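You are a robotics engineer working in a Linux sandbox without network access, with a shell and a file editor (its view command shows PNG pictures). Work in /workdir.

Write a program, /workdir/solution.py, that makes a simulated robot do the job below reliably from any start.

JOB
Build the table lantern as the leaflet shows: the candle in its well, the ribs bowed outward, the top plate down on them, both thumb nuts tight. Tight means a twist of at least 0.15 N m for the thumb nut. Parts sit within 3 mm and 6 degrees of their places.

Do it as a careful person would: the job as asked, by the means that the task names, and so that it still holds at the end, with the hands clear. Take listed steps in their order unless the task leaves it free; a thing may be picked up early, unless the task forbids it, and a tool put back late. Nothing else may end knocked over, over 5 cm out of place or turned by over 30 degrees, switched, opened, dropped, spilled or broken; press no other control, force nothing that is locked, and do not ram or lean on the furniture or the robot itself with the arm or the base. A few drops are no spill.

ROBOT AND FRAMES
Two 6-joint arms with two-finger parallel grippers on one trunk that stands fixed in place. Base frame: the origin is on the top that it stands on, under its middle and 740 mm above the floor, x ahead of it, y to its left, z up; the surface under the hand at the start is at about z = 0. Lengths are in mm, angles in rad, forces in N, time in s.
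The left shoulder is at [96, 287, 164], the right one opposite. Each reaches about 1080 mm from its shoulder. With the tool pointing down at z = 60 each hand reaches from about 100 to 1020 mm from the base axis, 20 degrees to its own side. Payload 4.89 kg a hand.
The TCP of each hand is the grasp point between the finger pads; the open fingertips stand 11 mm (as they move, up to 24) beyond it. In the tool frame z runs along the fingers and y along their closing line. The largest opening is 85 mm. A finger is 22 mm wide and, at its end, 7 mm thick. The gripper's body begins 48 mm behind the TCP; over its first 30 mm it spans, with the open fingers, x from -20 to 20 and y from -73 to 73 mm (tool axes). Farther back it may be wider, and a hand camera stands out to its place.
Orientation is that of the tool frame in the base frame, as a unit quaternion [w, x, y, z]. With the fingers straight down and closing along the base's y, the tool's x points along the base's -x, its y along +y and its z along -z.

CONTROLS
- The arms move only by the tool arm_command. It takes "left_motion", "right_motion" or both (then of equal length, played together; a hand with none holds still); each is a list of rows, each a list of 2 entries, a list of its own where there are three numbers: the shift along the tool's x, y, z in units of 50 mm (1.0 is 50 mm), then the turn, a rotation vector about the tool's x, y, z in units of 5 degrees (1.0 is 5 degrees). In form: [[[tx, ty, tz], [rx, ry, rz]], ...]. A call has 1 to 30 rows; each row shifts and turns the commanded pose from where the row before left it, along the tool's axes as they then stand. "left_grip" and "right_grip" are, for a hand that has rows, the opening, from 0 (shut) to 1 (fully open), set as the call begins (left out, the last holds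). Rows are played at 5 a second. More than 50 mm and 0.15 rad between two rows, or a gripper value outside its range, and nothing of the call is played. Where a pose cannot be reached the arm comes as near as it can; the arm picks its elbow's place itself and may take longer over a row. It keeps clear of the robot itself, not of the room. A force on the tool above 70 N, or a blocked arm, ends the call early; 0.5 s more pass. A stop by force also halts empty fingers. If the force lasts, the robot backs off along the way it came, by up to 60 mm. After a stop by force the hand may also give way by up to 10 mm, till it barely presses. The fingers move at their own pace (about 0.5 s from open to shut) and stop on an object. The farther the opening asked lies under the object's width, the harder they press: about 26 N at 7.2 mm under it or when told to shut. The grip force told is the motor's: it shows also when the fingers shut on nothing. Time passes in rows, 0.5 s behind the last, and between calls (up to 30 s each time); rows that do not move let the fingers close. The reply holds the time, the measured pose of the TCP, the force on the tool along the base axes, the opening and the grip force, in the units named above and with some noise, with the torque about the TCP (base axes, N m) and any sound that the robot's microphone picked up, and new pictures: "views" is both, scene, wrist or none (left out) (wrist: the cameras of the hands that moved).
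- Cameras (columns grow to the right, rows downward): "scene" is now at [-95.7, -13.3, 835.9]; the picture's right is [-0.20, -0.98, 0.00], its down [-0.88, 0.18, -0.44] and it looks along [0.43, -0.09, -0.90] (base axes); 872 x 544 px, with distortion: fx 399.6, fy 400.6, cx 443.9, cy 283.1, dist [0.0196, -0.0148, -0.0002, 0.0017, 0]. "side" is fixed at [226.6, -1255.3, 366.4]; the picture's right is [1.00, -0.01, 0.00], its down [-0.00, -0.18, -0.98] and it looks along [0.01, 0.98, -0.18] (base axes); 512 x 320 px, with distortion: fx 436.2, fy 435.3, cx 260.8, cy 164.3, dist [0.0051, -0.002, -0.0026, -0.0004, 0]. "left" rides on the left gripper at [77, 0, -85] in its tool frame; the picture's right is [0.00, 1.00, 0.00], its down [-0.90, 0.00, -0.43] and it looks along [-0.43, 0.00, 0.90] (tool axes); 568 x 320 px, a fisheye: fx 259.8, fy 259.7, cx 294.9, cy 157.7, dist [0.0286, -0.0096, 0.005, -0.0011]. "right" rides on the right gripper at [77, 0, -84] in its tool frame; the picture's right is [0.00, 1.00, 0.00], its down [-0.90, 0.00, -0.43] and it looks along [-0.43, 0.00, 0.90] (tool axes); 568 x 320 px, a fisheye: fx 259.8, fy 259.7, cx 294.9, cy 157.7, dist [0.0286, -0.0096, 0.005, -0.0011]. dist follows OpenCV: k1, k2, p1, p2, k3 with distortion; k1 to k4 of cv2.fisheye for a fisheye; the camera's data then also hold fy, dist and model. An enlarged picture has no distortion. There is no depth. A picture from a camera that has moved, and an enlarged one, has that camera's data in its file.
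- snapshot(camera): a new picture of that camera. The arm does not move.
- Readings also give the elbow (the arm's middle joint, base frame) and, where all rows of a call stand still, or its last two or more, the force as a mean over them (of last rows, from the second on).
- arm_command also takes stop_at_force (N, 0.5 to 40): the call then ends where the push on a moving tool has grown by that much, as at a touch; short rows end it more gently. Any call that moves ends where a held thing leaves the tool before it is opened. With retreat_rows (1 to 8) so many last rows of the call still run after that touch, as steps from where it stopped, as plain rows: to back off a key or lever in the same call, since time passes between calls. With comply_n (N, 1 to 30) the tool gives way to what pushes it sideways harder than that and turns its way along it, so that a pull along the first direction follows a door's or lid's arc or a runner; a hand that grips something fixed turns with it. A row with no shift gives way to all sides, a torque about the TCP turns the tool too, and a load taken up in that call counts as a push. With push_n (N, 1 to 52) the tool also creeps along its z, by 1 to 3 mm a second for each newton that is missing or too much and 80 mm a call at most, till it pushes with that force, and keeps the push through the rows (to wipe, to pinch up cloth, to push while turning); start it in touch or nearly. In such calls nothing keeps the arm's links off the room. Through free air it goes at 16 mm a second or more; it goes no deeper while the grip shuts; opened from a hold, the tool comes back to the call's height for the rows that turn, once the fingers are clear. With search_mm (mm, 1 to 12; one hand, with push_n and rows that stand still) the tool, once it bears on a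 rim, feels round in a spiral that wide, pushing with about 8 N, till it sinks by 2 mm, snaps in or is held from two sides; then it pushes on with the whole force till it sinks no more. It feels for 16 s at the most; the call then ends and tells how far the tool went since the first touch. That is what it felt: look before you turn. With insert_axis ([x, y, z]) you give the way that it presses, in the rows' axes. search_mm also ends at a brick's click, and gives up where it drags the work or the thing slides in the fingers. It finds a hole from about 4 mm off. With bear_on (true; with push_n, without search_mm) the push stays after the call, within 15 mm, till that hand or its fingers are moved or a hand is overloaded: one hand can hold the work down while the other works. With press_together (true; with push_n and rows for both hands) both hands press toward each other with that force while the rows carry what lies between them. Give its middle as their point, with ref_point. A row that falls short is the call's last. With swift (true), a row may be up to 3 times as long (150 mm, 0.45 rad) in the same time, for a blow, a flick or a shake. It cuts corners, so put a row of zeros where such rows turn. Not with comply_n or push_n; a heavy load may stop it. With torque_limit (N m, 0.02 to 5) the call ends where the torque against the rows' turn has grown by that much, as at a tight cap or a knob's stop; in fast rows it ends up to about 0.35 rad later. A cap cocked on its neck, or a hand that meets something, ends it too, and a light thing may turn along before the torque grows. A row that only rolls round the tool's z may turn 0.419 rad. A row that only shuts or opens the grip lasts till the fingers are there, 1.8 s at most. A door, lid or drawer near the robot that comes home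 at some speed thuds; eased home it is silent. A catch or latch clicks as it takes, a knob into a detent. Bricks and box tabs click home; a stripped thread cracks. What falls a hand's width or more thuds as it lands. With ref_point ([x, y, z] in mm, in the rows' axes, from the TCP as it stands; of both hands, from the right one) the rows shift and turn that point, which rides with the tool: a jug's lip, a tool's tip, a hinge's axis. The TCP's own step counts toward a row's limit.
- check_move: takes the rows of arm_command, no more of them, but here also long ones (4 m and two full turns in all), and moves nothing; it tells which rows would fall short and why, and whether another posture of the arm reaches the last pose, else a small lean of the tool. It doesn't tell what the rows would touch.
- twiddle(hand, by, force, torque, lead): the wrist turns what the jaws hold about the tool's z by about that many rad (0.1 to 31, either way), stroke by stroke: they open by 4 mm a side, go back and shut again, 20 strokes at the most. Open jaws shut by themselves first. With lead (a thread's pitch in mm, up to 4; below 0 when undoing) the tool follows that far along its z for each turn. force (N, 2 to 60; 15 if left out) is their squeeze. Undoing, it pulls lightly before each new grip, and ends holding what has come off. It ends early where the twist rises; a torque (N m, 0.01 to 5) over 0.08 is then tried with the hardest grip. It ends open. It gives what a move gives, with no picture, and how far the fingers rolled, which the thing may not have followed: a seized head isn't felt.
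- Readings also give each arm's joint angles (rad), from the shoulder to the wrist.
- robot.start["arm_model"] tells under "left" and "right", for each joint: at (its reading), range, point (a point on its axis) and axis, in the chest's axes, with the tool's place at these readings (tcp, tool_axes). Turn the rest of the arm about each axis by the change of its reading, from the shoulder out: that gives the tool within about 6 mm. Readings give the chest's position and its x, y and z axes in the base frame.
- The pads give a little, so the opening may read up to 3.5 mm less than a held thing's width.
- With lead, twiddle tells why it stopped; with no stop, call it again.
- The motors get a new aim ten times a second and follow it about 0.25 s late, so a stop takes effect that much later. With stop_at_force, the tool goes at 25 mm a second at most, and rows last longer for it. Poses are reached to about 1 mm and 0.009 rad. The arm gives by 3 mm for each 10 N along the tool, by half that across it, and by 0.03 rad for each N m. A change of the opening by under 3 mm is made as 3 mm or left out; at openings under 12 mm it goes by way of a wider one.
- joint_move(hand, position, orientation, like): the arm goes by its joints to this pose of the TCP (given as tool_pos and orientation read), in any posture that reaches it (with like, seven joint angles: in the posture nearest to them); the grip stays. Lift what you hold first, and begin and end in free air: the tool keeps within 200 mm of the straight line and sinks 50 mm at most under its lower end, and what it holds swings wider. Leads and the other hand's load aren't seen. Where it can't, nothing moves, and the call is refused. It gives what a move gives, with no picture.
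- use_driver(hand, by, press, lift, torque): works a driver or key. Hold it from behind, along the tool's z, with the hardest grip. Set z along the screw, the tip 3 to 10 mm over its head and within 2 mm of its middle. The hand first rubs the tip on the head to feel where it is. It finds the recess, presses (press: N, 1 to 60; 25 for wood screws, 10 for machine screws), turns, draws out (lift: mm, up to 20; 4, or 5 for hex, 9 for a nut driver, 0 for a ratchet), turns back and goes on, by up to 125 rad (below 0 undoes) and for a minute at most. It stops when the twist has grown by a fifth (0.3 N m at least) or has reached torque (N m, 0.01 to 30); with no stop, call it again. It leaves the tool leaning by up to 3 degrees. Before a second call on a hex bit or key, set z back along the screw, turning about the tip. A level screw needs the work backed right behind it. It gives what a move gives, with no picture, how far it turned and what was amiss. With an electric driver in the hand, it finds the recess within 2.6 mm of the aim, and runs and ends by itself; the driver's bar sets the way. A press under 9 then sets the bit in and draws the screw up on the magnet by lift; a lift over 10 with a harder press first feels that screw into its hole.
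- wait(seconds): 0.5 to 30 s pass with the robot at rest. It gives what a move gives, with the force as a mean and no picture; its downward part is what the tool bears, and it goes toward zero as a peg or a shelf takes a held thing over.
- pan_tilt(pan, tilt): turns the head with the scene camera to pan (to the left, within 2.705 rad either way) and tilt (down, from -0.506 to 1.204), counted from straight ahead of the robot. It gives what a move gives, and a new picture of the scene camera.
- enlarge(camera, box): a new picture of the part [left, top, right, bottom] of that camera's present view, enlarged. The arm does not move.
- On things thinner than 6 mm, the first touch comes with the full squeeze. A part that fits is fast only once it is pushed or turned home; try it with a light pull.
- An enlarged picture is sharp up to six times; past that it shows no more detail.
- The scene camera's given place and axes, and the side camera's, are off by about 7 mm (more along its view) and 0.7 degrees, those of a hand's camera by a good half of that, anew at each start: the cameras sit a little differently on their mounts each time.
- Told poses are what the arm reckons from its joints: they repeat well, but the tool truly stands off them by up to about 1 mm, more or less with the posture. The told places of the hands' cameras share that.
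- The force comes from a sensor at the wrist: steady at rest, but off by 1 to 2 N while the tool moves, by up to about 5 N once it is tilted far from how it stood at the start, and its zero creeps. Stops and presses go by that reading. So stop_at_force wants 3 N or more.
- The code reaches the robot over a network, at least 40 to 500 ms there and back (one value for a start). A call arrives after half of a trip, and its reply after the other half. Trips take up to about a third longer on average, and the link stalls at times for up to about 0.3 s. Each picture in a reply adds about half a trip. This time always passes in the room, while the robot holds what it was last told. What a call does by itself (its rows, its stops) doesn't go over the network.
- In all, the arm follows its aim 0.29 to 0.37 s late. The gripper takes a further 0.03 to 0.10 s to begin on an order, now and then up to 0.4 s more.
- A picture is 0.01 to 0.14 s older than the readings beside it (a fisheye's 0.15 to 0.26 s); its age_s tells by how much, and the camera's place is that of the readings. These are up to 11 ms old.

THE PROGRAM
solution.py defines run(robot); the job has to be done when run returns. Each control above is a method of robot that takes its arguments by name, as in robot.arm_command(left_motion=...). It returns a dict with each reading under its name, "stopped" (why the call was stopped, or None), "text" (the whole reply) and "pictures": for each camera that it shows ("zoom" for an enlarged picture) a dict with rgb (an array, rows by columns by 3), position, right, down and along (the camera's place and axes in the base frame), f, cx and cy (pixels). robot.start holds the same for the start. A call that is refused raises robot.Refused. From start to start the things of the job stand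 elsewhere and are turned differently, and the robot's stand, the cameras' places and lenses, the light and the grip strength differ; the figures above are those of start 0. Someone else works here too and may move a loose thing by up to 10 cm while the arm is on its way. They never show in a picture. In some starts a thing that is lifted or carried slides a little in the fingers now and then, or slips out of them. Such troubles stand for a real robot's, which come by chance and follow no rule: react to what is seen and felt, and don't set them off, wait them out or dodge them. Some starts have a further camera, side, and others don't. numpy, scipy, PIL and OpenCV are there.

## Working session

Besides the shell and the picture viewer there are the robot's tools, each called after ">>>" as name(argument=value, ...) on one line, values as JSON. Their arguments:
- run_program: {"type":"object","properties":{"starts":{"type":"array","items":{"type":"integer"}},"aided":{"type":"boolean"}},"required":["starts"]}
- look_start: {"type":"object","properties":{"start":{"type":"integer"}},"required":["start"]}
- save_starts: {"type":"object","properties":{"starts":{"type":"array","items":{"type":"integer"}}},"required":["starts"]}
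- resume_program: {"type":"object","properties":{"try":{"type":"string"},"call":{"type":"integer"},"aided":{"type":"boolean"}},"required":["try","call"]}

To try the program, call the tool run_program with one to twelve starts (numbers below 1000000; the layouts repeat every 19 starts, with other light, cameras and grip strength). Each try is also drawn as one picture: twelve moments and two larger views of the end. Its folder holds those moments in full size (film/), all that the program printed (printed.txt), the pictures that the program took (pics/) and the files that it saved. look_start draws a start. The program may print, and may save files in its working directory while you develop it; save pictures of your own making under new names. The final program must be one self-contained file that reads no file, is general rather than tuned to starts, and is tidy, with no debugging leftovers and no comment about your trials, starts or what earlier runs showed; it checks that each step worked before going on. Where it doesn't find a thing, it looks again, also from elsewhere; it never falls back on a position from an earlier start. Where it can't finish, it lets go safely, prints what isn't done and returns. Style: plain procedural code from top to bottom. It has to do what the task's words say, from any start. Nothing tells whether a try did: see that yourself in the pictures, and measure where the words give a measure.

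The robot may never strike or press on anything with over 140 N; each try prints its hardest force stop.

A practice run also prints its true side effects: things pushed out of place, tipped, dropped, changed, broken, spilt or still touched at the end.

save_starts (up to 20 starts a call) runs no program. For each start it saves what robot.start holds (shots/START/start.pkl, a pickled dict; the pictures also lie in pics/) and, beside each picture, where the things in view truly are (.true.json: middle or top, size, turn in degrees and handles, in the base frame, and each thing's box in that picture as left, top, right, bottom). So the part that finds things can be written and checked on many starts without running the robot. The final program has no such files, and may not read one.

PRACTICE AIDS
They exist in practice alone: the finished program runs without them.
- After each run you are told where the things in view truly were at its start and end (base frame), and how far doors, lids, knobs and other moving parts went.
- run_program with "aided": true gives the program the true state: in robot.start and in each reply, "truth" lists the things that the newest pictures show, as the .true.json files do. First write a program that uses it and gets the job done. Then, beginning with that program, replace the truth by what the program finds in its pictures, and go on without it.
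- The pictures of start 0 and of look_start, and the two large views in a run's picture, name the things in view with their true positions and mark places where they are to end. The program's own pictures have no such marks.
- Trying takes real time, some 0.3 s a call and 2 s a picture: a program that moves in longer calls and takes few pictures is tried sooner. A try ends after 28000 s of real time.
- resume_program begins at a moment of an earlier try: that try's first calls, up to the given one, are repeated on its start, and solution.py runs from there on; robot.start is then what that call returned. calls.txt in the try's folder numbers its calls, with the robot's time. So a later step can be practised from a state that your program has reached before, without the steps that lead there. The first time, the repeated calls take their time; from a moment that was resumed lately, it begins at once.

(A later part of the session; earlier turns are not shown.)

```bash
cd /workdir; cat src/p2_parts.py src/p3_see.py
```

```text
# ---------------------------------------------------------------- the parts, each in its own frame

ROD_RADIUS, ROD_TOP, SLOT_RADIUS, BASE_TOP, WELL_FLOOR = 54.0, 156.0, 48.0, 18.0, 6.0
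RIB_HEIGHT, TENON, PLATE_TOP, PITCH = 120.0, 11.5, 144.0, 0.8


def polygon(radius, corners, z=0.0):
    angles = np.arange(corners) * 2 * np.pi / corners
    return np.c_[radius * np.cos(angles), radius * np.sin(angles), np.full(corners, z)]


def rib_line(across, heights):
    """Points of a rib's middle plane: across runs from -1 (hollow edge) to 1 (bowed edge); its foot is at z = 0."""
    bow = np.sin(np.pi * heights / RIB_HEIGHT)
    return np.c_[16 * bow + across * (14 - 3.5 * bow), 0 * heights, heights]


def rim(corners, size, step=7):
    """Balls of this size round a polygon."""
    return np.vstack([beads(a, b, size, step)[1:] for a, b in zip(corners, np.roll(corners, 1, 0))])


def slab(radius, z, size, step=14, hole=0):
    """A hexagonal plate as balls of this size."""
    return np.vstack([rim(polygon(r, 6, z), size, step) for r in np.arange(radius - size * 0.8, hole, -step)])


def with_radius(points, radius):
    return np.c_[points, np.full(len(points), radius)]


def edge(a, b, face, behind, colour, step):
    """Rows of: a point on the edge, its direction, the normal of the face on its left, that of the face
    which has to be turned away for the edge to show, and the mix of colours in which the left side is brighter."""
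    count = int(np.ceil(np.linalg.norm(b - a) / step))
    return [np.r_[a + (b - a) * (k + 0.5) / count, unit(b - a), face, behind, colour] for k in range(count)]


def outline(corners, face, colour, step):
    """The edges of a flat face, from its corners (anticlockwise; clockwise for a hole)."""
    return [row for a, b in zip(corners, np.roll(corners, -1, 0)) for row in edge(a, b, face, np.zeros(3), colour, step)]


def silhouette(rings, colour, step):
    """The edges that may bound a solid, from its cross-sections (anticlockwise, bottom to top)."""
    rings = np.array([0 * rings[0] + rings[0].mean(0), *rings, 0 * rings[-1] + rings[-1].mean(0)])
    quads = np.stack([rings[:-1], np.roll(rings[:-1], -1, 1), np.roll(rings[1:], -1, 1), rings[1:]])
    faces = unit(np.cross(quads[2] - quads[0], quads[3] - quads[1]))
    beside = [np.roll(faces, 1, 0), np.roll(faces, -1, 1), np.roll(faces, -1, 0), np.roll(faces, 1, 1)]
    return [row for side, k, j in np.ndindex(quads.shape[:3]) if faces[k, j] @ beside[side][k, j] < 0.9999
            for row in edge(quads[side, k, j], quads[(side + 1) % 4, k, j], faces[k, j], beside[side][k, j], colour, step)]


def rectangle(length, width, z):
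    return np.array([[-1, -1, 0], [1, -1, 0], [1, 1, 0], [-1, 1, 0]]) * [length / 2, width / 2, 0] + [0, 0, z]


def slot(index):
    """The pose, in the base's frame, of the rib that stands in this slot."""
    return turn(z=np.pi / 6 + index * np.pi / 3) @ shift(SLOT_RADIUS, 0, BASE_TOP)


def plate_edges(radius, z, hole, slot_length, slot_width):
    rows = outline(polygon(radius, 6, z), UP, WOOD, 4) + outline(polygon(hole, 6, z)[::-1], UP, WOOD, 5)
    for index in range(6):
        rows += outline(apply(slot(index), rectangle(slot_length, slot_width, z - BASE_TOP))[::-1], UP, WOOD, 4)
    return rows


def rib_edges():
    heights = np.linspace(0, RIB_HEIGHT, 25)
    hollow, bowed, half = rib_line(-1, heights), rib_line(1, heights), np.array([0, 3, 0])
    rows = silhouette(np.stack([hollow - half, bowed - half, bowed + half, hollow + half], 1), DARK, 3)
    rows += 4 * [row for row in rows if abs(row[4]) > 0.9 and abs(row[2] - RIB_HEIGHT / 2) > 59]   # its ends count more
    for side in (-1, 1):
        corners = np.vstack([bowed, hollow[::-1]]) + side * half
        rows += outline(corners[::-side], [0, side, 0], TEAL, 5)
        for centre in rib_line(0, RIB_HEIGHT * np.linspace(0.26, 0.74, 5)):
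            rows += outline(polygon(2.5, 8)[::side, [0, 2, 1]] + centre + side * half, [0, side, 0], TEAL, 5)
        bevel = np.array([[-5.5, 3, 122.5], [-3.75, 1.55, 125.5], [3.75, 1.55, 125.5], [5.5, 3, 122.5]]) * [side, side, 1]
        for a, b, step in zip(bevel, bevel[1:], (0.35, 1.5, 0.35)):
            rows += edge(a, b, [0, 0.9 * side, 0.44], np.zeros(3), -DARK, step)
    return rows


WOOD, TEAL, BRASS, FLAME, DARK, ANY = np.array([[0.7, 0.3, -0.6], [-1, 0.5, 0.5], [0.3, 0, -0.9], [0.5, 0, -0.8],
                                                [-0.5, -0.4, -0.4], [0, 0, 0]])
EDGES = {
    'base': np.array(plate_edges(82, BASE_TOP, 23.2, 16.4, 6.3)),
    'top': np.array(plate_edges(76, 6, 26.06, 11.9, 6.8)
                    + [row for x in (-ROD_RADIUS, ROD_RADIUS) for row in outline(polygon(3, 12, 6)[::-1] + [x, 0, 0], UP, WOOD, 3)]),
    'rods': np.array([row for x in (-ROD_RADIUS, ROD_RADIUS)
                      for row in silhouette([polygon(2.5, 12, z) + [x, 0, 0] for z in (30, ROD_TOP - 3)], ANY, 5)]),
    'rib': np.array(rib_edges()),
    'candle': np.array(silhouette([polygon(radius, 48, z) for radius, z in ((19, 0), (19, 47.8), (17.8, 49.3))], ANY, 3)
                       + outline(polygon(15, 36, 49.3)[::-1], UP, ANY, 3)
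                       + silhouette([polygon(radius, 24, z) for radius, z in ((1.6, 45.8), (4.65, 53.3), (3.4, 60.6), (0.75, 68.5))], FLAME, 1.5)),
    'nut': np.array(silhouette([polygon(13, 12, 6), polygon(13, 12, 15)], BRASS, 1.5)
                    + outline(polygon(2.8, 24, 15)[::-1], UP, -DARK, 1) + outline(polygon(2.8, 24, 0), -UP, -DARK, 1)
                    + outline(polygon(7, 24, 0)[::-1], -UP, ANY, 2)),
    'foot': np.array(silhouette([rectangle(16, 6, 2 - TENON), rectangle(16, 6, -2)], ANY, 1)),
}
BALLS = {
    'base': np.vstack([slab(80, 9, 9), rim(polygon(79, 6, BASE_TOP - 2.5), 2.5)]
                      + [beads([x, 0, 20], [x, 0, ROD_TOP - 2], 2.5, 4) for x in (-ROD_RADIUS, ROD_RADIUS)]),
    'top': np.vstack([slab(76, 3, 3)] + [beads([0, -33, z], [0, 33, z], 3, 6) for z in (12, 24, 36, 45)]),
    'rib': np.vstack([with_radius(rib_line(across, np.linspace(2, RIB_HEIGHT - 2, 22)), 3) for across in (-0.78, 0, 0.78)]
                     + [beads([-5, 0, 3 - TENON], [5, 0, 3 - TENON], 3, 5), beads([-3, 0, RIB_HEIGHT + 2], [3, 0, RIB_HEIGHT + 2], 3, 5)]),
    'candle': np.vstack([with_radius(polygon(13, 10, z), 6) for z in (6, 18, 31, 43)] + [beads([0, 0, 53], [0, 0, 64], 3.5, 5)]),
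    'nut': np.vstack([with_radius(polygon(8, 10, 10), 5), [[0, 0, 6, 6]]]),
    'rack': np.vstack([beads([-26, y, -9], [26, y, -9], 9, 13) for y in (-11, 0, 11)] + [rim(rectangle(65, 35, -2.5), 2.5)]),
}
SCREENS = dict(BALLS, top=np.vstack([BALLS['top'], slab(76, 3, 4.5, 7, 26)]))
MIDDLE = {kind: (balls[:, :3].min(0) + balls[:, :3].max(0)) / 2 for kind, balls in BALLS.items()}
SIZE = {kind: (np.linalg.norm(balls[:, :3] - MIDDLE[kind], axis=1) + balls[:, 3]).max() for kind, balls in BALLS.items()}
PARTS = {'base': 1, 'top': 1, 'rib': 6, 'candle': 1, 'nut': 2}
ALL_ROUND = np.radians(np.arange(0, 360, 30))
SEATS = {   # in the base's frame
    'candle': [shift(z=WELL_FLOOR) @ turn(z=yaw) for yaw in np.radians(np.arange(0, 360, 15))],
    'rib': [slot(index) for index in range(6)],
    'top': [shift(z=BASE_TOP + RIB_HEIGHT) @ turn(z=yaw) for yaw in (0, np.pi)],
    'nut': [shift(x, 0, PLATE_TOP) @ turn(z=yaw) for x in (-ROD_RADIUS, ROD_RADIUS) for yaw in ALL_ROUND],
}


def grip_width(kind, grasp):
    """How wide a part is between the fingers; a rib may also be held by its edges."""
    return 22 if kind == 'rib' and abs(grasp[0, 1]) > 0.7 else {'rib': 6, 'top': 6, 'candle': 38, 'nut': 25}[kind]


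def standing(pose):
    return pose[2, 2] > np.cos(0.12)


def level(pose):
    return shift(*pose[:3, 3]) @ turn(z=yaw_of(pose))


def nearest_turn(pose, kind, like):
    """The same placing of a symmetrical part, with its frame turned as near as can be to that of another pose."""
    step = 2 * np.pi / {'rib': 1, 'top': 2, 'base': 2, 'nut': 12, 'candle': 360}[kind]
    return pose @ turn(z=step * np.round(yaw_of(inverse(pose) @ like) / step))


def loose(kind):
    return [name for name, thing in things.items() if thing['kind'] == kind and 'seat' not in thing]


def vacant(kind, seats=None):
    taken = [thing['seat'] for thing in things.values() if thing['kind'] == kind and 'seat' in thing]
    return [seat for seat in seats or SEATS[kind] if all(apart(seat, other)[0] > 20 for other in taken)]


# ---------------------------------------------------------------- pictures

def camera_pose(picture):
    pose = shift(*picture['position'])
    pose[:3, :3] = Rotation.from_matrix(np.c_[picture['right'], picture['down'], picture['along']]).as_matrix()
    return pose


def present_view(hand):
    """The hand camera as it stands now, without a picture."""
    tool = tool_pose(hand)
    bodies = [arm_balls(side, joints_now(side)) for side in HANDS]
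    bodies = np.vstack(bodies + [room['fixed']['mast']])
    bodies = bodies[np.linalg.norm(bodies[:, :3] - (tool @ arms[hand]['mount'])[:3, 3], axis=1) > bodies[:, 3] + 150]
    return dict(arms[hand]['lens'], hand=hand, tool=tool, width=arms[hand]['width'], bodies=bodies)


def as_view(picture, hand):
    """A hand camera's picture. Its axes tell the tool's orientation more finely than the readings do."""
    view = dict(present_view(hand), model=None, fy=picture['f'])
    view.update(picture)
    view['tool'][:3, :3] = camera_pose(picture)[:3, :3] @ arms[hand]['told mount'][:3, :3].T
    return view


def snapshot(robot, hand):
    return as_view(robot.snapshot(camera=hand)['pictures'][hand], hand)


def close_up(robot, hand, points):
    """An enlarged picture of these points, or None if they are out of sight."""
    view = present_view(hand)
    pixels = project(view, points)
    pixels = pixels[in_picture(view, pixels)]
    if len(pixels) < len(points) / 4:
        return None
    middle = (pixels.min(0) + pixels.max(0)) / 2
    half = max(np.ptp(pixels, axis=0).max() / 2 + 14, 40)
    box = np.clip([middle - half, middle + half], 0, view['rgb'].shape[1::-1]).astype(int)
    return as_view(robot.enlarge(camera=hand, box=box.ravel().tolist())['pictures']['zoom'], hand)


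def eye_of(view):
    return view['tool'] @ arms[view['hand']]['mount']


def project(view, points, eye=None):
    """Pixel positions of points; far outside the picture for those behind the camera."""
    local = apply(inverse(eye_of(view) if eye is None else eye), points)
    flat = local[..., :2] / np.maximum(local[..., 2:], 1e-3)
    if view.get('model') == 'fisheye':
        radius = np.linalg.norm(flat, axis=-1, keepdims=True) + 1e-9
        angle = np.arctan(radius)
        flat = flat / radius * angle * np.polyval([*view['dist'][::-1], 1], angle**2)
        flat[angle[..., 0] > 1.03] = 1e3
    return flat * [view['f'], view.get('fy', view['f'])] + [view['cx'], view['cy']]


def in_picture(view, pixels, margin=2):
    return ((pixels > margin) & (pixels < np.array(view['rgb'].shape[1::-1]) - 1 - margin)).all(-1)


def hidden(view, points, balls, margin, own_boxes=14):
    """Which points lie behind the balls, or behind the first so many of the hand's own boxes."""
    eye = eye_of(view)[:3, 3]
    length = np.linalg.norm(points - eye, axis=1)
    along = unit(points - eye) @ (balls[:, :3] - eye).T
    miss = ((balls[:, :3] - eye)**2).sum(1) - along**2
    covered = ((miss < (balls[:, 3] + margin)**2) & (along > 0) & (along < length[:, None] - balls[:, 3])).any(1)
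    local = inverse(view['tool'])
    origin = apply(local, eye)
    way = apply(local, points) - origin + 1e-9
    boxes = hand_boxes(view['width'])[:own_boxes] + [[-margin] * 3, [margin] * 3]
    crossings = (boxes[:, :, None] - origin) / way
    enter, leave = crossings.min(1).max(2), crossings.max(1).min(2)
    return covered | ((enter < leave) & (enter < 1) & (leave > 0)).any(0)


def sample(image, pixels):
    pixels = np.clip(pixels, -10, 3000).astype(np.float32)
    return cv2.remap(image, pixels[..., 0], pixels[..., 1], cv2.INTER_LINEAR, borderMode=cv2.BORDER_REPLICATE)


def table_colour(view):
    """The colour that the bare table has in this picture: of the large surfaces it is the least warm."""
    grid = ground((40, 560, -560, 560), 10, 0).reshape(-1, 3)
    pixels = project(view, grid)
    colours = sample(view['rgb'], pixels[None])[0].astype(np.float32)
    colours = colours[in_picture(view, pixels) & (colours.min(1) > 60) & (np.ptp(colours, axis=1) < 0.3 * colours.max(1))]
    if len(colours) < 20:
        return np.full(3, 140, np.float32)
    order = np.argsort(colours[:, 0] / colours[:, 2])
    return np.median(colours[order[len(order) // 8:len(order) * 5 // 8]], axis=0)


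def ramp(values, low, high):
    return np.clip((values - low) / (high - low), 0, 1)


def colour_class(view, name):
    """How well each pixel fits the colour of this name, from 0 to 1."""
    if 'tones' not in view:
        rgb = cv2.GaussianBlur(view['rgb'].astype(np.float32), (0, 0), 0.6) / table_colour(view)
        red, green, blue = rgb.transpose(2, 0, 1)
        view['tones'] = (rgb.max(2), (red - blue) / (red + blue + 0.05), (green - red) / (green + red + 0.05))
    light, warm, teal = view['tones']
    return {
        'table': lambda: cv2.erode(ramp(abs(warm), 0.07, 0.04) * ramp(light, 0.3, 0.4) * ramp(light, 1.35, 1.2)
                                   * ramp(cv2.morphologyEx(light, cv2.MORPH_GRADIENT, np.ones((3, 3))), 0.14, 0.08), np.ones((5, 5))),
        'wood': lambda: ramp(warm, 0.12, 0.2) * ramp(light, 0.6, 0.85),
        'brass': lambda: np.maximum(ramp(warm, 0.3, 0.45) * ramp(light, 0.2, 0.35),   # or its glare, when seen square on
                                    ramp(np.maximum(light, view['rgb'][..., 1] / 150), 1.5, 1.65) * ramp(teal, -0.05, -0.03)),
        'wax': lambda: ramp(warm, 0.05, 0.09) * ramp(warm, 0.32, 0.24) * ramp(light, 0.6, 0.9),
        'teal': lambda: ramp(teal, 0.08, 0.2),
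        'rib': lambda: np.maximum(ramp(teal, 0.08, 0.2), ramp(light, 0.55, 0.38)),
    }[name]()


def in_sight(view, points):
    return in_picture(view, project(view, points)) & ~hidden(view, points, view['bodies'], 2)


def share_of(views, name, points):
    """How much of a colour the views show at these points; 1 if none of them is in sight."""
    values = np.concatenate([sample(colour_class(view, name), project(view, points[None]))[0, in_sight(view, points)] for view in views])
    return values.mean() if len(values) else 1.0


def ground(area, cell, z):
    """A level grid over area = (x low, x high, y low, y high); rows run along x."""
    x, y = np.meshgrid(np.arange(area[0], area[1], cell), np.arange(area[2], area[3], cell), indexing='ij')
    return np.dstack([x, y, np.full(x.shape, z)]).astype(float)


def clear_of(view, balls):
    """A picture that is 0 where the balls show, and 1 elsewhere."""
    mask = np.ones(view['rgb'].shape[:2], np.float32)
    radii = 1.1 * view['f'] * balls[:, 3] / np.linalg.norm(balls[:, :3] - eye_of(view)[:3, 3], axis=1)
    for (column, row), radius in zip(project(view, balls[:, :3]).clip(-9999, 9999), radii):
< truncated lines 293-307 >
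...dden(view, coarse[shown], view['bodies'], 3)
            steep = np.maximum(unit(eye_of(view)[:3, 3] - coarse)[..., 2], 0)
            fine = sample(np.dstack([pixels, shown, steep**3]).astype(np.float32), index)
            layers.append(sample(image, fine[..., :2]))
            layers[-1][..., 1] *= (fine[..., 2] > 0.9) * fine[..., 3]
        yield np.moveaxis(layers, -1, 0)


def consensus(views, name, area, cell, levels, balls=NO_BALLS, doubt=0.0):
    """From -1 (all views say no) over 0 (unseen) to 1 (all views say yes). The doubt counts as a view that says no."""
    votes, total = -doubt, doubt + 0.01
    for values, weights in from_above(views, name, area, cell, levels, balls):
        votes, total = votes + (2 * values - 1) * weights, total + weights
    return votes / total


# ---------------------------------------------------------------- measuring a part by its edges

def nudge(six):
    return shift(*six[:3]) @ turn(*six[3:])


def find_edges(view, eye, edges, pose, balls, reach):
    """Searches across the edges that should show. Returns their points (in the part's frame), the pixels where
    they were found, the direction across each, pixels per mm there, and whether the find is a clear one."""
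    towards = unit(apply(inverse(pose), eye[:3, 3]) - edges[:, :3])
    edges = edges[((edges[:, 6:9] * towards).sum(1) > 0.03) & ((edges[:, 9:12] * towards).sum(1) <= 0.03)]
    points = apply(pose, edges[:, :3])
    shown = in_picture(view, project(view, points, eye), 4) & ~hidden(view, points, balls, 0.7, own_boxes=8)
    edges, points = edges[shown], points[shown]
    if len(edges) == 0:
        return None
    pixels = project(view, points, eye)
    along = unit(project(view, points + 0.1 * edges[:, 3:6] @ pose[:3, :3].T, eye) - pixels)
    outward = along[:, ::-1] * [-1, 1]
    scale = view['f'] / np.linalg.norm(points - eye[:3, 3], axis=1)
    span = max(2.5, reach * np.median(scale))
    steps = np.arange(-span - 0.5, span + 1, 0.5)
    line = pixels[:, None] + steps[:, None] * outward[:, None]
    image = cv2.GaussianBlur(view['rgb'].astype(np.float32), (0, 0), 0.7 + 0.15 * np.median(scale))
    fall = -2 * np.gradient(np.mean([sample(image, line + k * along[:, None]) for k in (-2, 0, 2)], axis=0), axis=1)
    colour = edges[:, None, 12:]
    strength = np.where(colour.any(2), (fall * colour).sum(2), 0.6 * np.linalg.norm(fall, axis=2))
    peaks = (strength[:, 1:-1] >= strength[:, :-2]) & (strength[:, 1:-1] > strength[:, 2:])
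    best = (peaks * np.sqrt(strength[:, 1:-1].clip(0)) * np.exp(-0.5 * (steps[1:-1] / span)**2)).argmax(1)
    before, at, after = (strength[np.arange(len(edges)), best + k] for k in range(3))
    offset = steps[best + 1] + 0.25 * np.clip((after - before) / (2 * at - before - after + 1e-6), -1, 1)
    clear = peaks[np.arange(len(edges)), best] & (at > 1.5)
    return edges[:, :3], pixels + offset[:, None] * outward, outward, scale, clear


def fit_edges(views, kind, guess, slack, reach, balls=NO_BALLS, pivot=np.eye(4), mount_slack=None):
    """The pose near the guess at which the part's edges lie on those in the pictures, the share of its edges that do,
    and how far the camera's mount is off. The slacks say how far each may shift and turn, the part about the pivot."""
    slack = np.r_[slack, np.zeros(6) if mount_slack is None else mount_slack]
    free = np.flatnonzero(slack)
    change = np.zeros(12)

    def moved(change):
        return guess @ pivot @ nudge(change[:6]) @ inverse(pivot)

    def misses(change):
        pose, mount = moved(change), nudge(change[6:])
        return np.concatenate([((project(view, apply(pose, points), eye_of(view) @ mount) - pixels) * outward).sum(1) / scale
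                               for view, (points, pixels, outward, scale, _) in finds])

    for window in (reach, reach, reach * 0.6, reach * 0.35, 0.9, 0.6):
        own = placed(moved(change), BALLS.get(kind, balls[:0])) - [0, 0, 0, 1.2]
        finds = [(view, find_edges(view, eye_of(view) @ nudge(change[6:]), EDGES[kind], moved(change), np.vstack([balls, own]), window))
                 for view in views]
        finds = [(view, found) for view, found in finds if found is not None]
        if not finds:
            return guess, 0.0, np.eye(4)
        clear = np.concatenate([found[4] for _, found in finds])
        miss = misses(change)
        slopes = np.array([(misses(change + 1e-3 * slack[k] * np.eye(12)[k]) - miss) * 1e3 for k in free]).T
        step = np.zeros(len(free))
        for tolerance in window * np.array([1, 0.6, 0.4, 0.3, 0.2, 0.2]):
            weights = clear / (1 + ((miss + slopes @ step) / tolerance)**2)**2 / (0.3 + 0.2 * window)**2
            weighted = slopes.T * weights
            step = -np.linalg.solve(weighted @ slopes + np.eye(len(free)), weighted @ miss + change[free] / slack[free])
        change[free] += step * slack[free]
    scales = np.concatenate([found[3] for _, found in finds])
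    share = (clear & (abs(misses(change)) < np.maximum(0.3, 0.6 / scales))).sum() / max(len(clear), 40)
    return moved(change), share, nudge(change[6:])


# ---------------------------------------------------------------- finding parts on the table

TABLE = (-40, 800, -660, 800)


def patch(inside, size, cell=2.0):
    """The points of a square of this half size for which inside(x, y) holds."""
    points = ground((-size, size + 1, -size, size + 1), cell, 0).reshape(-1, 3)
    return points[inside(points[:, 0], points[:, 1])]


def hexagon_radius(x, y):
    return np.max([abs(x * np.cos(a) + y * np.sin(a)) for a in np.radians([30, 90, 150])], axis=0) / np.cos(np.pi / 6)


def ring(low, high, radius=np.hypot):
    return patch(lambda x, y: (radius(x, y) >= low) & (radius(x, y) <= high), high)


def rib_slice(z, low, high):
    (hollow, _, _), (bowed, _, _) = rib_line(np.array([-1, 1]), np.array([z, z]))
    return patch(lambda x, y: (np.maximum(abs(y), 2 + np.maximum(hollow - x, x - bowed)) >= low)
                 & (np.maximum(abs(y), 2 + np.maximum(hollow - x, x - bowed)) <= high), 50, 1.0)


# Per kind: the turns to try, and terms of colour class, level, points and weight.
PATTERNS = {
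    'base': (np.radians(np.arange(0, 60, 5)), [('wood', 18, ring(60, 80, hexagon_radius), 0.4), ('wood', 18, ring(0, 40), 0.2),
                                               ('wood', 18, ring(84, 96, hexagon_radius), -0.4)]),
    'top': (np.radians(np.arange(0, 60, 5)), [('wood', 6, ring(56, 74, hexagon_radius), 0.4), ('wood', 6, ring(0, 18), -0.2),
                                              ('wood', 6, ring(78, 90, hexagon_radius), -0.4)]),
    'nut': ([0], [('brass', 12, ring(4, 11), 0.5), ('brass', 12, ring(19, 26), -0.3), ('brass', 12, ring(15, 19), -0.2)]),
    'candle': ([0], [('wax', 47, ring(8, 18), 0.4), ('wax', 47, ring(24, 40), -0.45), ('wood', 55, ring(0, 3), 0.15)]),
    'rib': (np.radians(np.arange(0, 360, 10)),
            [term for z in (60, 90, 116) for term in (('rib', z, rib_slice(z, 0, 2), 0.13), ('rib', z, rib_slice(z, 8, 16), -0.13),
                                                       ('teal', z, rib_slice(z, 0, 2), 0.05))]),
}


def best_matches(maps, terms, yaws, area, cell, count, spacing):
    """The best places and turns for a pattern, as (score, pose), at least spacing apart."""
    scores = []
    for yaw in yaws:
        score = 0
        for name, z, points, weight in terms:
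            cells = np.round(apply(turn(z=yaw), points)[:, :2] / cell).astype(int)
            size = abs(cells).max()
            kernel = np.zeros((2 * size + 1, 2 * size + 1), np.float32)
            np.add.at(kernel, tuple((cells + size).T), weight / len(cells))
            score = score + cv2.filter2D(maps[name, z], -1, kernel, borderType=cv2.BORDER_CONSTANT)
        scores.append(score)
    best, turns = np.max(scores, axis=0), np.argmax(scores, axis=0)
    grid = ground(area, cell, 0)
    matches = []
    for _ in range(count):
        where = np.unravel_index(best.argmax(), best.shape)
        matches.append((best[where], shift(*grid[where]) @ turn(z=yaws[turns[where]])))
        best[np.linalg.norm(grid - grid[where], axis=2) < spacing] = -1
    return matches


def table_round(point=(0, 0), reach=2000):
    """The area of the table within this reach of a point."""
    return (max(point[0] - reach, TABLE[0]), min(point[0] + reach, room['walls'][0]),
            max(point[1] - reach, TABLE[2]), min(point[1] + reach, room['walls'][1]))


def spot(views, kind, count, height):
    """Where parts of this kind most likely stand, at this height: (score, pose), the best first."""
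    yaws, terms = PATTERNS[kind]
    maps = {(name, z): consensus(views, name, table_round(), 2.5, [height + z])[0] for name, z, _, _ in terms}
    matches = best_matches(maps, terms, yaws, table_round(), 2.5, count, 80 if kind in ('base', 'top') else 28)
    return [(score, above(pose, height)) for score, pose in matches]


def map_room(views):
    """Takes the walls to stand where the table is last seen, and finds the leaflets that lean in front of them."""
    room['fixed'] = {key: balls for key, balls in room['fixed'].items() if not key.startswith('leaflet')}
    maps, weights = np.hstack(list(from_above(views, 'table', TABLE, 4, [0])))
    bare = (maps * (weights > 0.05)).max(0).astype(np.float32)
    grid = ground(TABLE, 4, 0)
    for axis in (0, 1):
        lines = np.flatnonzero((bare > 0.5).sum(1 - axis) > 50)
        room['walls'][axis] = max(room['walls'][axis], np.moveaxis(grid, axis, 0)[lines.max(initial=0), 0, axis])
    terms = [('table', 0, patch(lambda x, y: (x > 0) & (x < 90) & (abs(y) < 214), 214, 4), -0.5),
             ('table', 0, patch(lambda x, y: (x < 0) & (x > -25) & (abs(y) < 214), 214, 4), 0.35),
             ('table', 0, patch(lambda x, y: (x > 0) & (x < 30) & (abs(y) > 214), 240, 4), 0.15)]
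    seen = (weights.max(0) > 0.05) & (grid[..., :2] < room['walls'] - 10).all(2)
    matches = best_matches({('table', 0): (2 * bare - 1) * seen}, terms, np.radians(np.arange(-30, 31, 2)), TABLE, 4, 5, 300)
    sheet = np.vstack([beads([18, y, 8], [160, y, 256], 14, 20) for y in np.linspace(-202, 202, 22)])
    sides = [beads([x, y, 8], [160, y, 256], 14, 20) for y in (-202, 202) for x in (80, 140, 200)]
    for index, (score, pose) in enumerate(matches):
        if score > 0.38 and share_of(views, 'table', apply(pose, sheet[:, :3])) < 0.17:
            room['fixed'][f'leaflet {index}'] = placed(pose, np.vstack([sheet, *sides]))
    return matches


# ---------------------------------------------------------------- finding a part however it lies

def rib_points(across, aside):
    return np.vstack([rib_line(side * across, np.linspace(3 + 4 * side, RIB_HEIGHT - 4 + 3 * side, 14).clip(2)) + [0, side * aside, 0] for side in (-1, 1)])


# Per kind: terms of colour class, points of the part that have it (or points round it that do not), and weight.
TRAITS = {
    'rib': [('rib', rib_points(0.8, 0), 0.65), ('teal', rib_points(0.8, 0), 0.3), ('wood', rectangle(9, 2, 3 - TENON), 0.05),
            ('rib', rib_points(1.35, 0), -0.2), ('rib', rib_points(0, 8), -0.2)],
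    'candle': [('wax', np.vstack([polygon(17, 10, z) for z in (2, 24, 46)]), 0.8), ('wood', polygon(1, 3, 58), 0.2),
               ('wax', np.vstack([polygon(25, 10, z) for z in (10, 40)]), -0.4)],
    'nut': [('brass', np.vstack([polygon(11.5, 8, 7), polygon(11.5, 8, 14), polygon(6, 4, 1)]), 1.0), ('brass', polygon(17, 12, 10), -0.5)],
    'top': [('wood', rim(polygon(72, 6, 3), 0, 20)[:, :3], 0.85), ('rib', beads([0, -26, 44], [0, 26, 44], 0, 9)[:, :3], 0.15),
            ('wood', rim(polygon(82, 6, 3), 0, 20)[:, :3], -0.4)],
}


def sift(views, name, area, cell, height):
    """Climbs from many random poses to those at which a part best matches the colours in the pictures, lies low
    and keeps out of other things. Returns the scores and the poses, the best first."""
    kind, levels = things[name]['kind'], np.arange(0, height, 2 * cell)
    grid = np.array([ground(area, cell, z) for z in levels])
    balls = np.vstack([screens(name)] + [rack for key, rack in room['fixed'].items() if key.startswith('rack')])
    distance, nearest = cKDTree(balls[:, :3]).query(grid, distance_upper_bound=10)
    taken = distance < np.append(balls[:, 3], 0)[nearest]
    fields = {colour: np.where(taken, -1, consensus(views, colour, area, cell, levels, screens(name, 'base', 'top'), 0.35))
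              for colour in {colour for colour, _, _ in TRAITS[kind]}}
    body, count = placed(shift(*-MIDDLE[kind]), BALLS[kind][::3]), 2400

    def rate(places, turns):
        """Lifts the poses out of the table, and scores them."""
        lowest = (places[:, 2:] + turns[:, 2] @ body[:, :3].T - body[:, 3]).min(1)
        places[:, 2] -= np.minimum(lowest, 0)
        scores = -np.maximum(lowest, 0)**0.5 / 60
        for colour, points, weight in TRAITS[kind]:
            cells = ((points - MIDDLE[kind]) @ turns.transpose(0, 2, 1) + places[:, None] - grid[0, 0, 0]) / [cell, cell, 2 * cell]
            scores += weight * ndimage.map_coordinates(fields[colour], cells.T[[2, 0, 1]], order=1, cval=-1).mean(0)
        return scores

    odds = np.exp(sum(8 * max(weight, 0) * fields[colour] for colour, _, weight in TRAITS[kind]) - grid[..., 2] / 80).ravel()
    places = grid.reshape(-1, 3)[dice.choice(len(odds), count, p=odds / odds.sum())]
    turns = Rotation.from_quat(dice.normal(size=(count, 4))).as_matrix()
    for _ in range(7):
        scores = rate(places, turns)
        for step in np.geomspace(1, 0.02, 40):
            steps = step * dice.random((count, 1)) * dice.normal(size=(count, 6))
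            tried = places + steps[:, :3] * SIZE[kind] / 2, turns @ Rotation.from_rotvec(steps[:, 3:]).as_matrix()
            new = rate(*tried)
            better = new > scores
            places[better], turns[better], scores[better] = tried[0][better], tried[1][better], new[better]
        order = np.argsort(-scores)
        scores, places, turns = scores[order], places[order], turns[order]
        # The worse half starts again from the best poses, spun about their axis and perhaps turned end for end.
        half, parents = count // 2, dice.choice(distinct(places, SIZE[kind] / 8, 20), count // 2)
        spins = Rotation.from_euler('ZX', np.c_[dice.uniform(0, 7, half), np.pi * dice.integers(2, size=half)])
        places[half:], turns[half:] = places[parents], turns[parents] @ spins.as_matrix()
    poses = np.tile(np.eye(4), (half, 1, 1))
    poses[:, :3, :3], poses[:, :3, 3] = turns[:half], places[:half] - turns[:half] @ MIDDLE[kind]
    return scores[:half], poses


def distinct(features, spacing, count):
    """Indices of the first so many rows that lie at least spacing apart."""
    chosen, left = [], np.arange(len(features))
    while len(chosen) < count and len(left):
        chosen.append(left[0])
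        left = left[np.linalg.norm(features[left] - features[left[0]], axis=1) > spacing]
    return chosen
```

```bash
cd /workdir; sed -n 136,160p src/p3_see.py; cat src/p4_look.py
```

```text
    """A picture that is 0 where the balls show, and 1 elsewhere."""
    mask = np.ones(view['rgb'].shape[:2], np.float32)
    radii = 1.1 * view['f'] * balls[:, 3] / np.linalg.norm(balls[:, :3] - eye_of(view)[:3, 3], axis=1)
    for (column, row), radius in zip(project(view, balls[:, :3]).clip(-9999, 9999), radii):
        cv2.circle(mask, (round(column), round(row)), round(radius + 1), 0, -1)
    return mask


def from_above(views, name, area, cell, levels, balls=NO_BALLS):
    """Each view's colour class laid on the levels, and the weight that it deserves there: none on leaflets and balls."""
    balls = np.vstack([balls] + [sheet + [0, 0, 0, 8] for key, sheet in room['fixed'].items() if key.startswith('leaflet')])
    index = ((ground(area, cell, 0)[..., 1::-1] - [area[2], area[0]]) / 12).astype(np.float32)
    for view in views:
        image, layers = np.dstack([colour_class(view, name), clear_of(view, balls)]), []
        for z in levels:
            coarse = ground(np.add(area, [0, 12, 0, 12]), 12, z)
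            pixels = project(view, coarse)
            shown = in_picture(view, pixels)
            shown[shown] = ~hidden(view, coarse[shown], view['bodies'], 3)
            steep = np.maximum(unit(eye_of(view)[:3, 3] - coarse)[..., 2], 0)
            fine = sample(np.dstack([pixels, shown, steep**3]).astype(np.float32), index)
            layers.append(sample(image, fine[..., :2]))
            layers[-1][..., 1] *= (fine[..., 2] > 0.9) * fine[..., 3]
        yield np.moveaxis(layers, -1, 0)

# ---------------------------------------------------------------- looking round

LIKELY = {'base': 0.65, 'top': 0.9, 'rib': 0.72, 'candle': 0.85, 'nut': 0.9}    # pattern score plus edge share of a find
SURE = {'base': 0.45, 'top': 0.45, 'rib': 0.4, 'candle': 0.4, 'nut': 0.45}      # share of edges that confirms it
LOOKOUTS = [(300, 300), (300, -300), (130, 230), (480, 330), (300, 480), (170, 0), (450, -330), (420, 0), (150, -250)]


def get_ready(robot):
    """Learns the arms and cameras from the first readings, and lifts both hands."""
    note(robot.start)
    for hand in HANDS:
        picture = robot.start['pictures'][hand]
        mount = inverse(tool_pose(hand)) @ camera_pose(picture)
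        arms[hand] = arm_shape(robot.start, hand)
        arms[hand].update({'aim': tool_pose(hand), 'width': 85.0, 'load': None, 'mishaps': 0, 'lens': picture,
                           'mount': mount, 'told mount': mount})
    balls = np.vstack([arm_balls(hand, joints_now(hand)) for hand in HANDS])
    room['walls'] = np.maximum((balls[:, :2] + balls[:, 3:]).max(0) - 10, [570, 530])
    room['floor'] = 200.0
    room['fixed'] = {'mast': np.vstack([beads([-10, 0, 0], [-10, 0, 50], 72, 30), beads([-20, 0, 70], [-110, 0, 840], 45, 30)])}
    for hand in HANDS:
        aim = arms[hand]['aim']
        slide(robot, hand, shift(z=max(380 - aim[2, 3], 0)) @ aim, **{hand + '_grip': 1.0})


def viewpoint(point, height, yaw):
    """The tool's pose, fingers down at this height, from which its camera sees the point well clear of the fingers."""
    ahead = 0.38 * (height + 85 - point[2]) - 77
    return shift(point[0], point[1], height) @ turn(z=yaw) @ shift(-ahead) @ DOWN


def look_over(robot, point, height, yaws=ALL_ROUND):
    """Takes a hand, an empty one if it can, to where it sees the point from above. Returns that hand, or None."""
    poses = np.array([viewpoint(point, height + more, yaw) for more in (0, 70) for yaw in yaws])
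    options = []
    for hand in HANDS:
        spare = rooms_at(hand, poses, arms[hand]['width'], load=load_balls(hand))
        merits = np.minimum(spare, 30) / 10 - effort(hand, poses) - poses[:, 2, 3] / 30 - 20 * bool(arms[hand]['load'])
        options += [(merits[index], hand, poses[index]) for index in np.flatnonzero(spare > 5)]
    for _, hand, pose in sorted(options, key=lambda option: -option[0])[:5]:
        routes = plan(hand, pose)
        if routes:
            drive(robot, routes)
            return hand
    return None


def first_looks(robot):
    """Pictures ahead and back from where the hands stand, to find the walls and the leaflets."""
    views = [snapshot(robot, hand) for hand in HANDS]
    map_room(views)
    for hand in HANDS:
        for roll in (2.7, -2.7, 2.0, -2.0, 1.4, -1.4):
            routes = plan(hand, posture(hand, [*joints_now(hand)[:5], roll])[0][0], alone=True)
            if routes:
                drive(robot, routes)
                views.append(snapshot(robot, hand))
                break
    map_room(views)
    return views


def confirm(views, kind, pose):
    """Fits a standing part to the pictures that show it best. Returns its pose and the share of edges that fit."""
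    points = apply(pose, BALLS[kind][::3, :3])
    ways = np.array([eye_of(view)[:3, 3] - pose[:3, 3] for view in views])
    glare = (kind == 'nut') & (unit(ways)[:, 2] > 0.95)
    merits = np.array([in_sight(view, points).mean() for view in views]) / np.linalg.norm(ways, axis=1) / (1 + 3 * glare)
    best = [views[index] for index in np.argsort(-merits)[:4] if merits[index] > 0]
    pivot, fits = shift(12 * (kind == 'rib')), []
    for yaw in (0, 0.25, -0.25) if kind == 'rib' else (0,):
        guess = pose @ pivot @ turn(z=yaw) @ inverse(pivot)
        fits.append(fit_edges(best, kind, guess, [4, 4, 0, 0, 0, 0.15 * (kind != 'candle')], 4, pivot=pivot)[:2])
        if fits[-1][1] > 0.5:
            break
    pose, share = max(fits, key=lambda fit: fit[1])
    return (with_handle(views, pose) if kind == 'top' else pose), share


def recognise(views, kind, count, height):
    """The poses of up to so many parts of this kind that the pictures show standing, the surest first."""
    finds = []
    for score, pose in spot(views, kind, 2 * count + 1, height):
        pose, share = confirm(views, kind, pose)
        if score + share > LIKELY[kind]:
            finds.append((score + share, pose))
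    return [pose for _, pose in sorted(finds, key=lambda find: -find[0])[:count]]


def search(robot, kind, count, views, height=0.0):
    """Poses of so many parts of this kind that stand at this height, from these pictures and as many more, from elsewhere, as it takes."""
    for lookout in [*LOOKOUTS, None]:
        poses = recognise(views, kind, count, height)
        if len(poses) == count:
            return poses
        hand = lookout and look_over(robot, (*lookout, 0), 330)
        if hand:
            views.append(snapshot(robot, hand))
    raise Trouble(f'cannot find every {kind}')


def points_of(kind, pose):
    return apply(pose, EDGES[kind][:, :3])


def calibrate(robot, hand, views):
    """Finds how the camera truly sits on the hand, and the base's pose, from looks at it from several sides."""
    base = things['base']['pose']
    first = 1 if joints_now(hand)[5] < 0 else -1
    spots = [shift(base[0, 3] + x, base[1, 3] + y, z) @ DOWN
             for z in (260, 310, 360) for x, y in ((0, 0), (60, 0), (0, -60), (0, 60), (100, -80), (100, 80))]
    close = {0: [], 90: []}
    for roll, aside in ((-2.4, 0), (-0.8, 0), (0.8, 0), (2.4, 0), (2.4, 90)):
        poses = [posture(hand, [*joints[:5], first * roll])[0][0] @ shift(y=way * aside)
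                 for joints in joints_for(hand, spots) for way in (-1, 1)]
        pose = next((pose for pose in poses if rooms_at(hand, pose, 85)[0] > 5), None)
        if pose is not None:
            go(robot, hand, pose)
            close[aside] += filter(None, [close_up(robot, hand, points_of('base', base))])
            views.append(snapshot(robot, hand))
    if len(close[0]) < 3:
        raise Trouble(f'the {hand} hand cannot look at the base')
    mount, both = arms[hand]['mount'], close[0] + close[90]
    # The look from aside tells how the camera is turned about the tool's axis; the rest is truer without it.
    for chosen, reach, yaw_slack in ((both, 10, 0.2), (both, 2, 0.2), (close[0], 1.5, 0), (close[0], 1, 0)):
        base, share, error = fit_edges(chosen, 'base', base, [20, 20, 0.3, 0.01, 0.01, yaw_slack], reach,
                                       mount_slack=[4, 4, 4, 0.01, 0.01, 0.01])
        base = above(level(base), -base[2, 3])
        arms[hand]['mount'] = arms[hand]['mount'] @ error
    if share < 0.6:
        arms[hand]['mount'] = mount
        raise Trouble(f'the base does not show clearly to the {hand} hand')
    things['base']['pose'] = with_rods(both, base)


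def with_rods(views, base):
    """The base's pose, turned so that its x axis runs through the rods."""
    poses = [base @ turn(z=k * np.pi / 3) for k in range(3)]
    return max(poses, key=lambda pose: fit_edges(views, 'rods', pose, [0.1, 0.1, 0, 0.001, 0.001, 0], 0.6)[1])


def with_handle(views, top):
    """The top plate's pose, turned so that its y axis runs along the handle."""
    handle = beads([0, -26, 42], [0, 26, 42], 0, 3)[:, :3]
    return max((top @ turn(z=k * np.pi / 3) for k in range(3)), key=lambda pose: share_of(views, 'rib', apply(pose, handle)))


def survey(robot, whim):
    """Finds the room's bounds and every part, and calibrates both hand cameras."""
    things.clear()
    views = first_looks(robot)
    if whim:
        views += look_round(robot, dice.uniform([200, -200, 0], [400, 300, 0]), 330)
    things['base'] = dict(kind='base', pose=search(robot, 'base', 1, views)[0], seat=np.eye(4))
    for hand in HANDS[::-1]:
        calibrate(robot, hand, views)
    map_room(views)
    for kind in ('top', 'rib', 'candle', 'nut'):
        for index, pose in enumerate(search(robot, kind, PARTS[kind], views, BASE_TOP * (kind == 'rib'))):
            things[f'{kind} {index + 1}' if PARTS[kind] > 1 else kind] = dict(kind=kind, pose=pose)
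            if kind == 'rib':
                room['fixed'][f'rack {index + 1}'] = placed(pose, BALLS['rack'])
    room['floor'] = 0.0
    return True


# ---------------------------------------------------------------- looking closely

def screens(*names):
    """The parts, other than these, that may be in the way of a look."""
    return np.vstack([placed(thing['pose'], SCREENS[thing['kind']]) for name, thing in things.items() if name not in names])


def measure(robot, hand, name, slack, reach, pivot=np.eye(4)):
    """Fits a part to a close-up of where it should be. Returns its pose and whether it is surely there."""
    kind, guess = things[name]['kind'], things[name]['pose']
    view = close_up(robot, hand, points_of(kind, guess))
    if view is None:
        return guess, False
    guesses = [guess @ turn(z=k * np.pi / 18) for k in range(3 if kind == 'nut' else 1)]
    pose, share, _ = max((fit_edges([view], kind, pose, slack, reach, screens(name), pivot) for pose in guesses), key=lambda fit: fit[1])
    if share < 0.65:
        again = fit_edges([view], kind, pose, slack, 2 * reach, screens(name), pivot)
        pose, share = again[:2] if again[1] > share + 0.1 else (pose, share)
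    return nearest_turn(pose, kind, guess), share > SURE[kind]


def examine(robot, hand, name):
    """Brings the pose of a part up to date, and makes sure that it is still where it was."""
    thing = things[name]
    kind, before = thing['kind'], thing['pose']
    pivot = inverse(before) @ shift(*apply(before, MIDDLE[kind] * [1, 1, 0]))
    spin = 0 if kind == 'candle' and standing(before) else 0.1
    pose, sure = measure(robot, hand, name, [5, 5, 0.5, 0.003, 0.003, spin], 4, pivot)
    thing['lost'] = not sure
    if sure:
        thing['pose'] = level(pose) if before[2, 2] > 0.9999 else pose
    distance, angle = apart(thing['pose'], before)
    if 'seat' in thing:
        carry_along(name)
    if not sure or distance > 8 or angle > 0.3:
        raise Trouble(f'the {name} is not where it was')


def carry_along(name):
    """Puts all parts of the lantern where they are by the pose of this one."""
    base = things[name]['pose'] @ inverse(things[name]['seat'])
    for thing in things.values():
        if 'seat' in thing:
            thing['pose'] = base @ thing['seat']


def examine_lantern(robot, hand):
    examine(robot, hand, 'top' if 'seat' in things['top'] else 'base')


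def holds(hand):
    arm = arms[hand]
    return abs(readings[hand + '_width'] - grip_width(things[arm['load']]['kind'], inverse(arm['hold']))) < 4


def check_load(robot, hand):
    """Makes sure that the hand still holds its part, and measures how the part sits in the fingers,
    in which it may have slid. Returns the tool's pose as the picture tells it."""
    arm = arms[hand]
    name = arm['load']
    kind = things[name]['kind']
    if not holds(hand):
        raise Trouble(f'the {name} is not in the fingers')
    guess = tool_pose(hand) @ arm['hold']
    view = close_up(robot, hand, np.vstack([points_of(kind, guess), points_of(kind, above(guess, -15))]))
    guess = view['tool'] @ arm['hold']
    pivot = inverse(arm['hold']) @ shift(z=8)

    def fit(pose, slack, reach):
        return fit_edges([view], kind, pose, slack, reach, screens(name), pivot)[:2]

    pose, share = fit(guess, [0.4, 0.4, 0.6, 0.01, 0.006, 0.01], 1.5)
    if share < 0.85:
        loose = [2, 0.5, 2, 0.01, 0.03, 0.01]
        slid = max((fit(above(guess, -drop), loose, 2) for drop in np.arange(-6, 40, 3)), key=lambda found: found[1])
        slid = fit(slid[0], loose, 2)
        if slid[1] > share + 0.05:
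            pose, share = slid
    if share < SURE[kind]:
        raise Trouble(f'cannot see how the {name} sits in the fingers')
    arm['hold'] = inverse(view['tool']) @ pose
    things[name]['pose'] = pose
    return view['tool']


# ---------------------------------------------------------------- finding a part again

def look_round(robot, point, height, size=None):
    """Pictures of a point from three sides; close-ups, if the size of the thing there is given."""
    views = []
    for yaws in np.split(np.roll(ALL_ROUND, dice.integers(12)), 3):
        hand = look_over(robot, point, height, yaws[:3])
        if hand:
            views.append(close_up(robot, hand, point + polygon(size, 8)) if size else snapshot(robot, hand))
    return list(filter(None, views))


def make_out(views, name, rough):
    """The pose of a part that lies anyhow near this rough one, from close-ups, and the share of its edges that fit."""
    kind = things[name]['kind']
    point, pivot, reach = apply(rough, MIDDLE[kind]), shift(*MIDDLE[kind]), SIZE[kind] + 25
    _, poses = sift(views, name, table_round(point, reach), reach / 50, point[2] + reach)
    features = np.c_[(poses @ pivot)[:, :3, 3], 12 * poses[:, :3, 2], 12 * poses[:, :3, 0] * (kind in ('rib', 'top'))]
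    guesses = [rough, *poses[distinct(features, 6, 6)]]
    if kind == 'rib':
        guesses += [guess @ shift(z=RIB_HEIGHT) @ turn(x=np.pi) for guess in guesses[:3]]
    elif kind == 'nut':
        guesses += [shift(*features[0, :3]) @ turn(x=flip) @ inverse(pivot) for flip in (0, np.pi)]
    fits = []
    for pose in guesses:
        for reach in (4, 2):
            pose, share, _ = fit_edges(views, kind, pose, [3, 3, 3, 0.1, 0.1, 0.1], reach, screens(name), pivot)
        foot = fit_edges(views, 'foot', pose, [0.1, 0.1, 0.1, 0, 0, 0], 0.7, screens(name))[1] if kind == 'rib' else 0
        fits.append((share + foot / 4, share, pose))
    _, share, pose = max(fits, key=lambda fit: fit[0])
    return at_rest(kind, pose), share


def at_rest(kind, pose):
    """A measured pose, put right where the part is nearly upright or nearly on the table."""
    tilt, middle = np.cross(pose[:3, 2], UP) * np.sign(pose[2, 2]), apply(pose, MIDDLE[kind])
    if np.linalg.norm(tilt) < (0.25 if kind == 'nut' else 0.05):
        pose = shift(*middle) @ turn(*tilt) @ shift(*-middle) @ pose
    elif kind == 'candle':
        pose = pose @ turn(z=np.arctan2(pose[2, 1], pose[2, 0]))
    lowest = (placed(pose, BALLS[kind]) @ [0, 0, 1, -1]).min()
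    return above(pose, -lowest) if lowest < 2 else pose


def find_part(robot, name):
    """The pose of a part that has been dropped or moved. Looks round where it was, and then farther afield."""
    kind, last = things[name]['kind'], things[name]['pose'][:3, 3] * [1, 1, 0]
    views, tried = look_round(robot, last, 300), []
    lookouts = sorted(LOOKOUTS, key=lambda lookout: np.hypot(*(lookout - last[:2])))
    for reach, more in ((280, []), (400, lookouts[:3]), (2000, lookouts[3:])):
        views += [snapshot(robot, hand) for hand in (look_over(robot, (*lookout, 0), 330) for lookout in more) if hand]
        scores, poses = sift(views, name, table_round(last, reach), 3 if reach < 500 else 4, 190)
        points = (poses @ shift(*MIDDLE[kind]))[scores > max(scores[0] - 0.3, -0.1), :3, 3]
        for index in distinct(points, SIZE[kind] + 15, 3):
            if all(np.linalg.norm(points[index] - other) > 15 for other in tried):
                tried.append(points[index])
                close = look_round(robot, points[index], 220 + points[index, 2] / 2, SIZE[kind] + 12)
                pose, share = make_out(close, name, poses[index]) if len(close) > 1 else (None, 0)
                if share > SURE[kind]:
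                    return pose
    raise Trouble(f'cannot find the {name}')


def find_again(robot, name):
    """Finds a part that is not where it was; an installed one stands for the whole lantern."""
    thing = things[name]
    kind, last = thing['kind'], thing['pose']
    if 'seat' in thing:
        pose = search(robot, kind, 1, look_round(robot, last[:3, 3], 330), last[2, 3])[0]
        if kind == 'base':
            pose = with_rods(look_round(robot, above(pose, 80)[:3, 3], 280, 90), pose)
        thing['pose'] = nearest_turn(pose, kind, last)
        carry_along(name)
    else:
        thing['pose'] = find_part(robot, name)
    thing['lost'] = False
```

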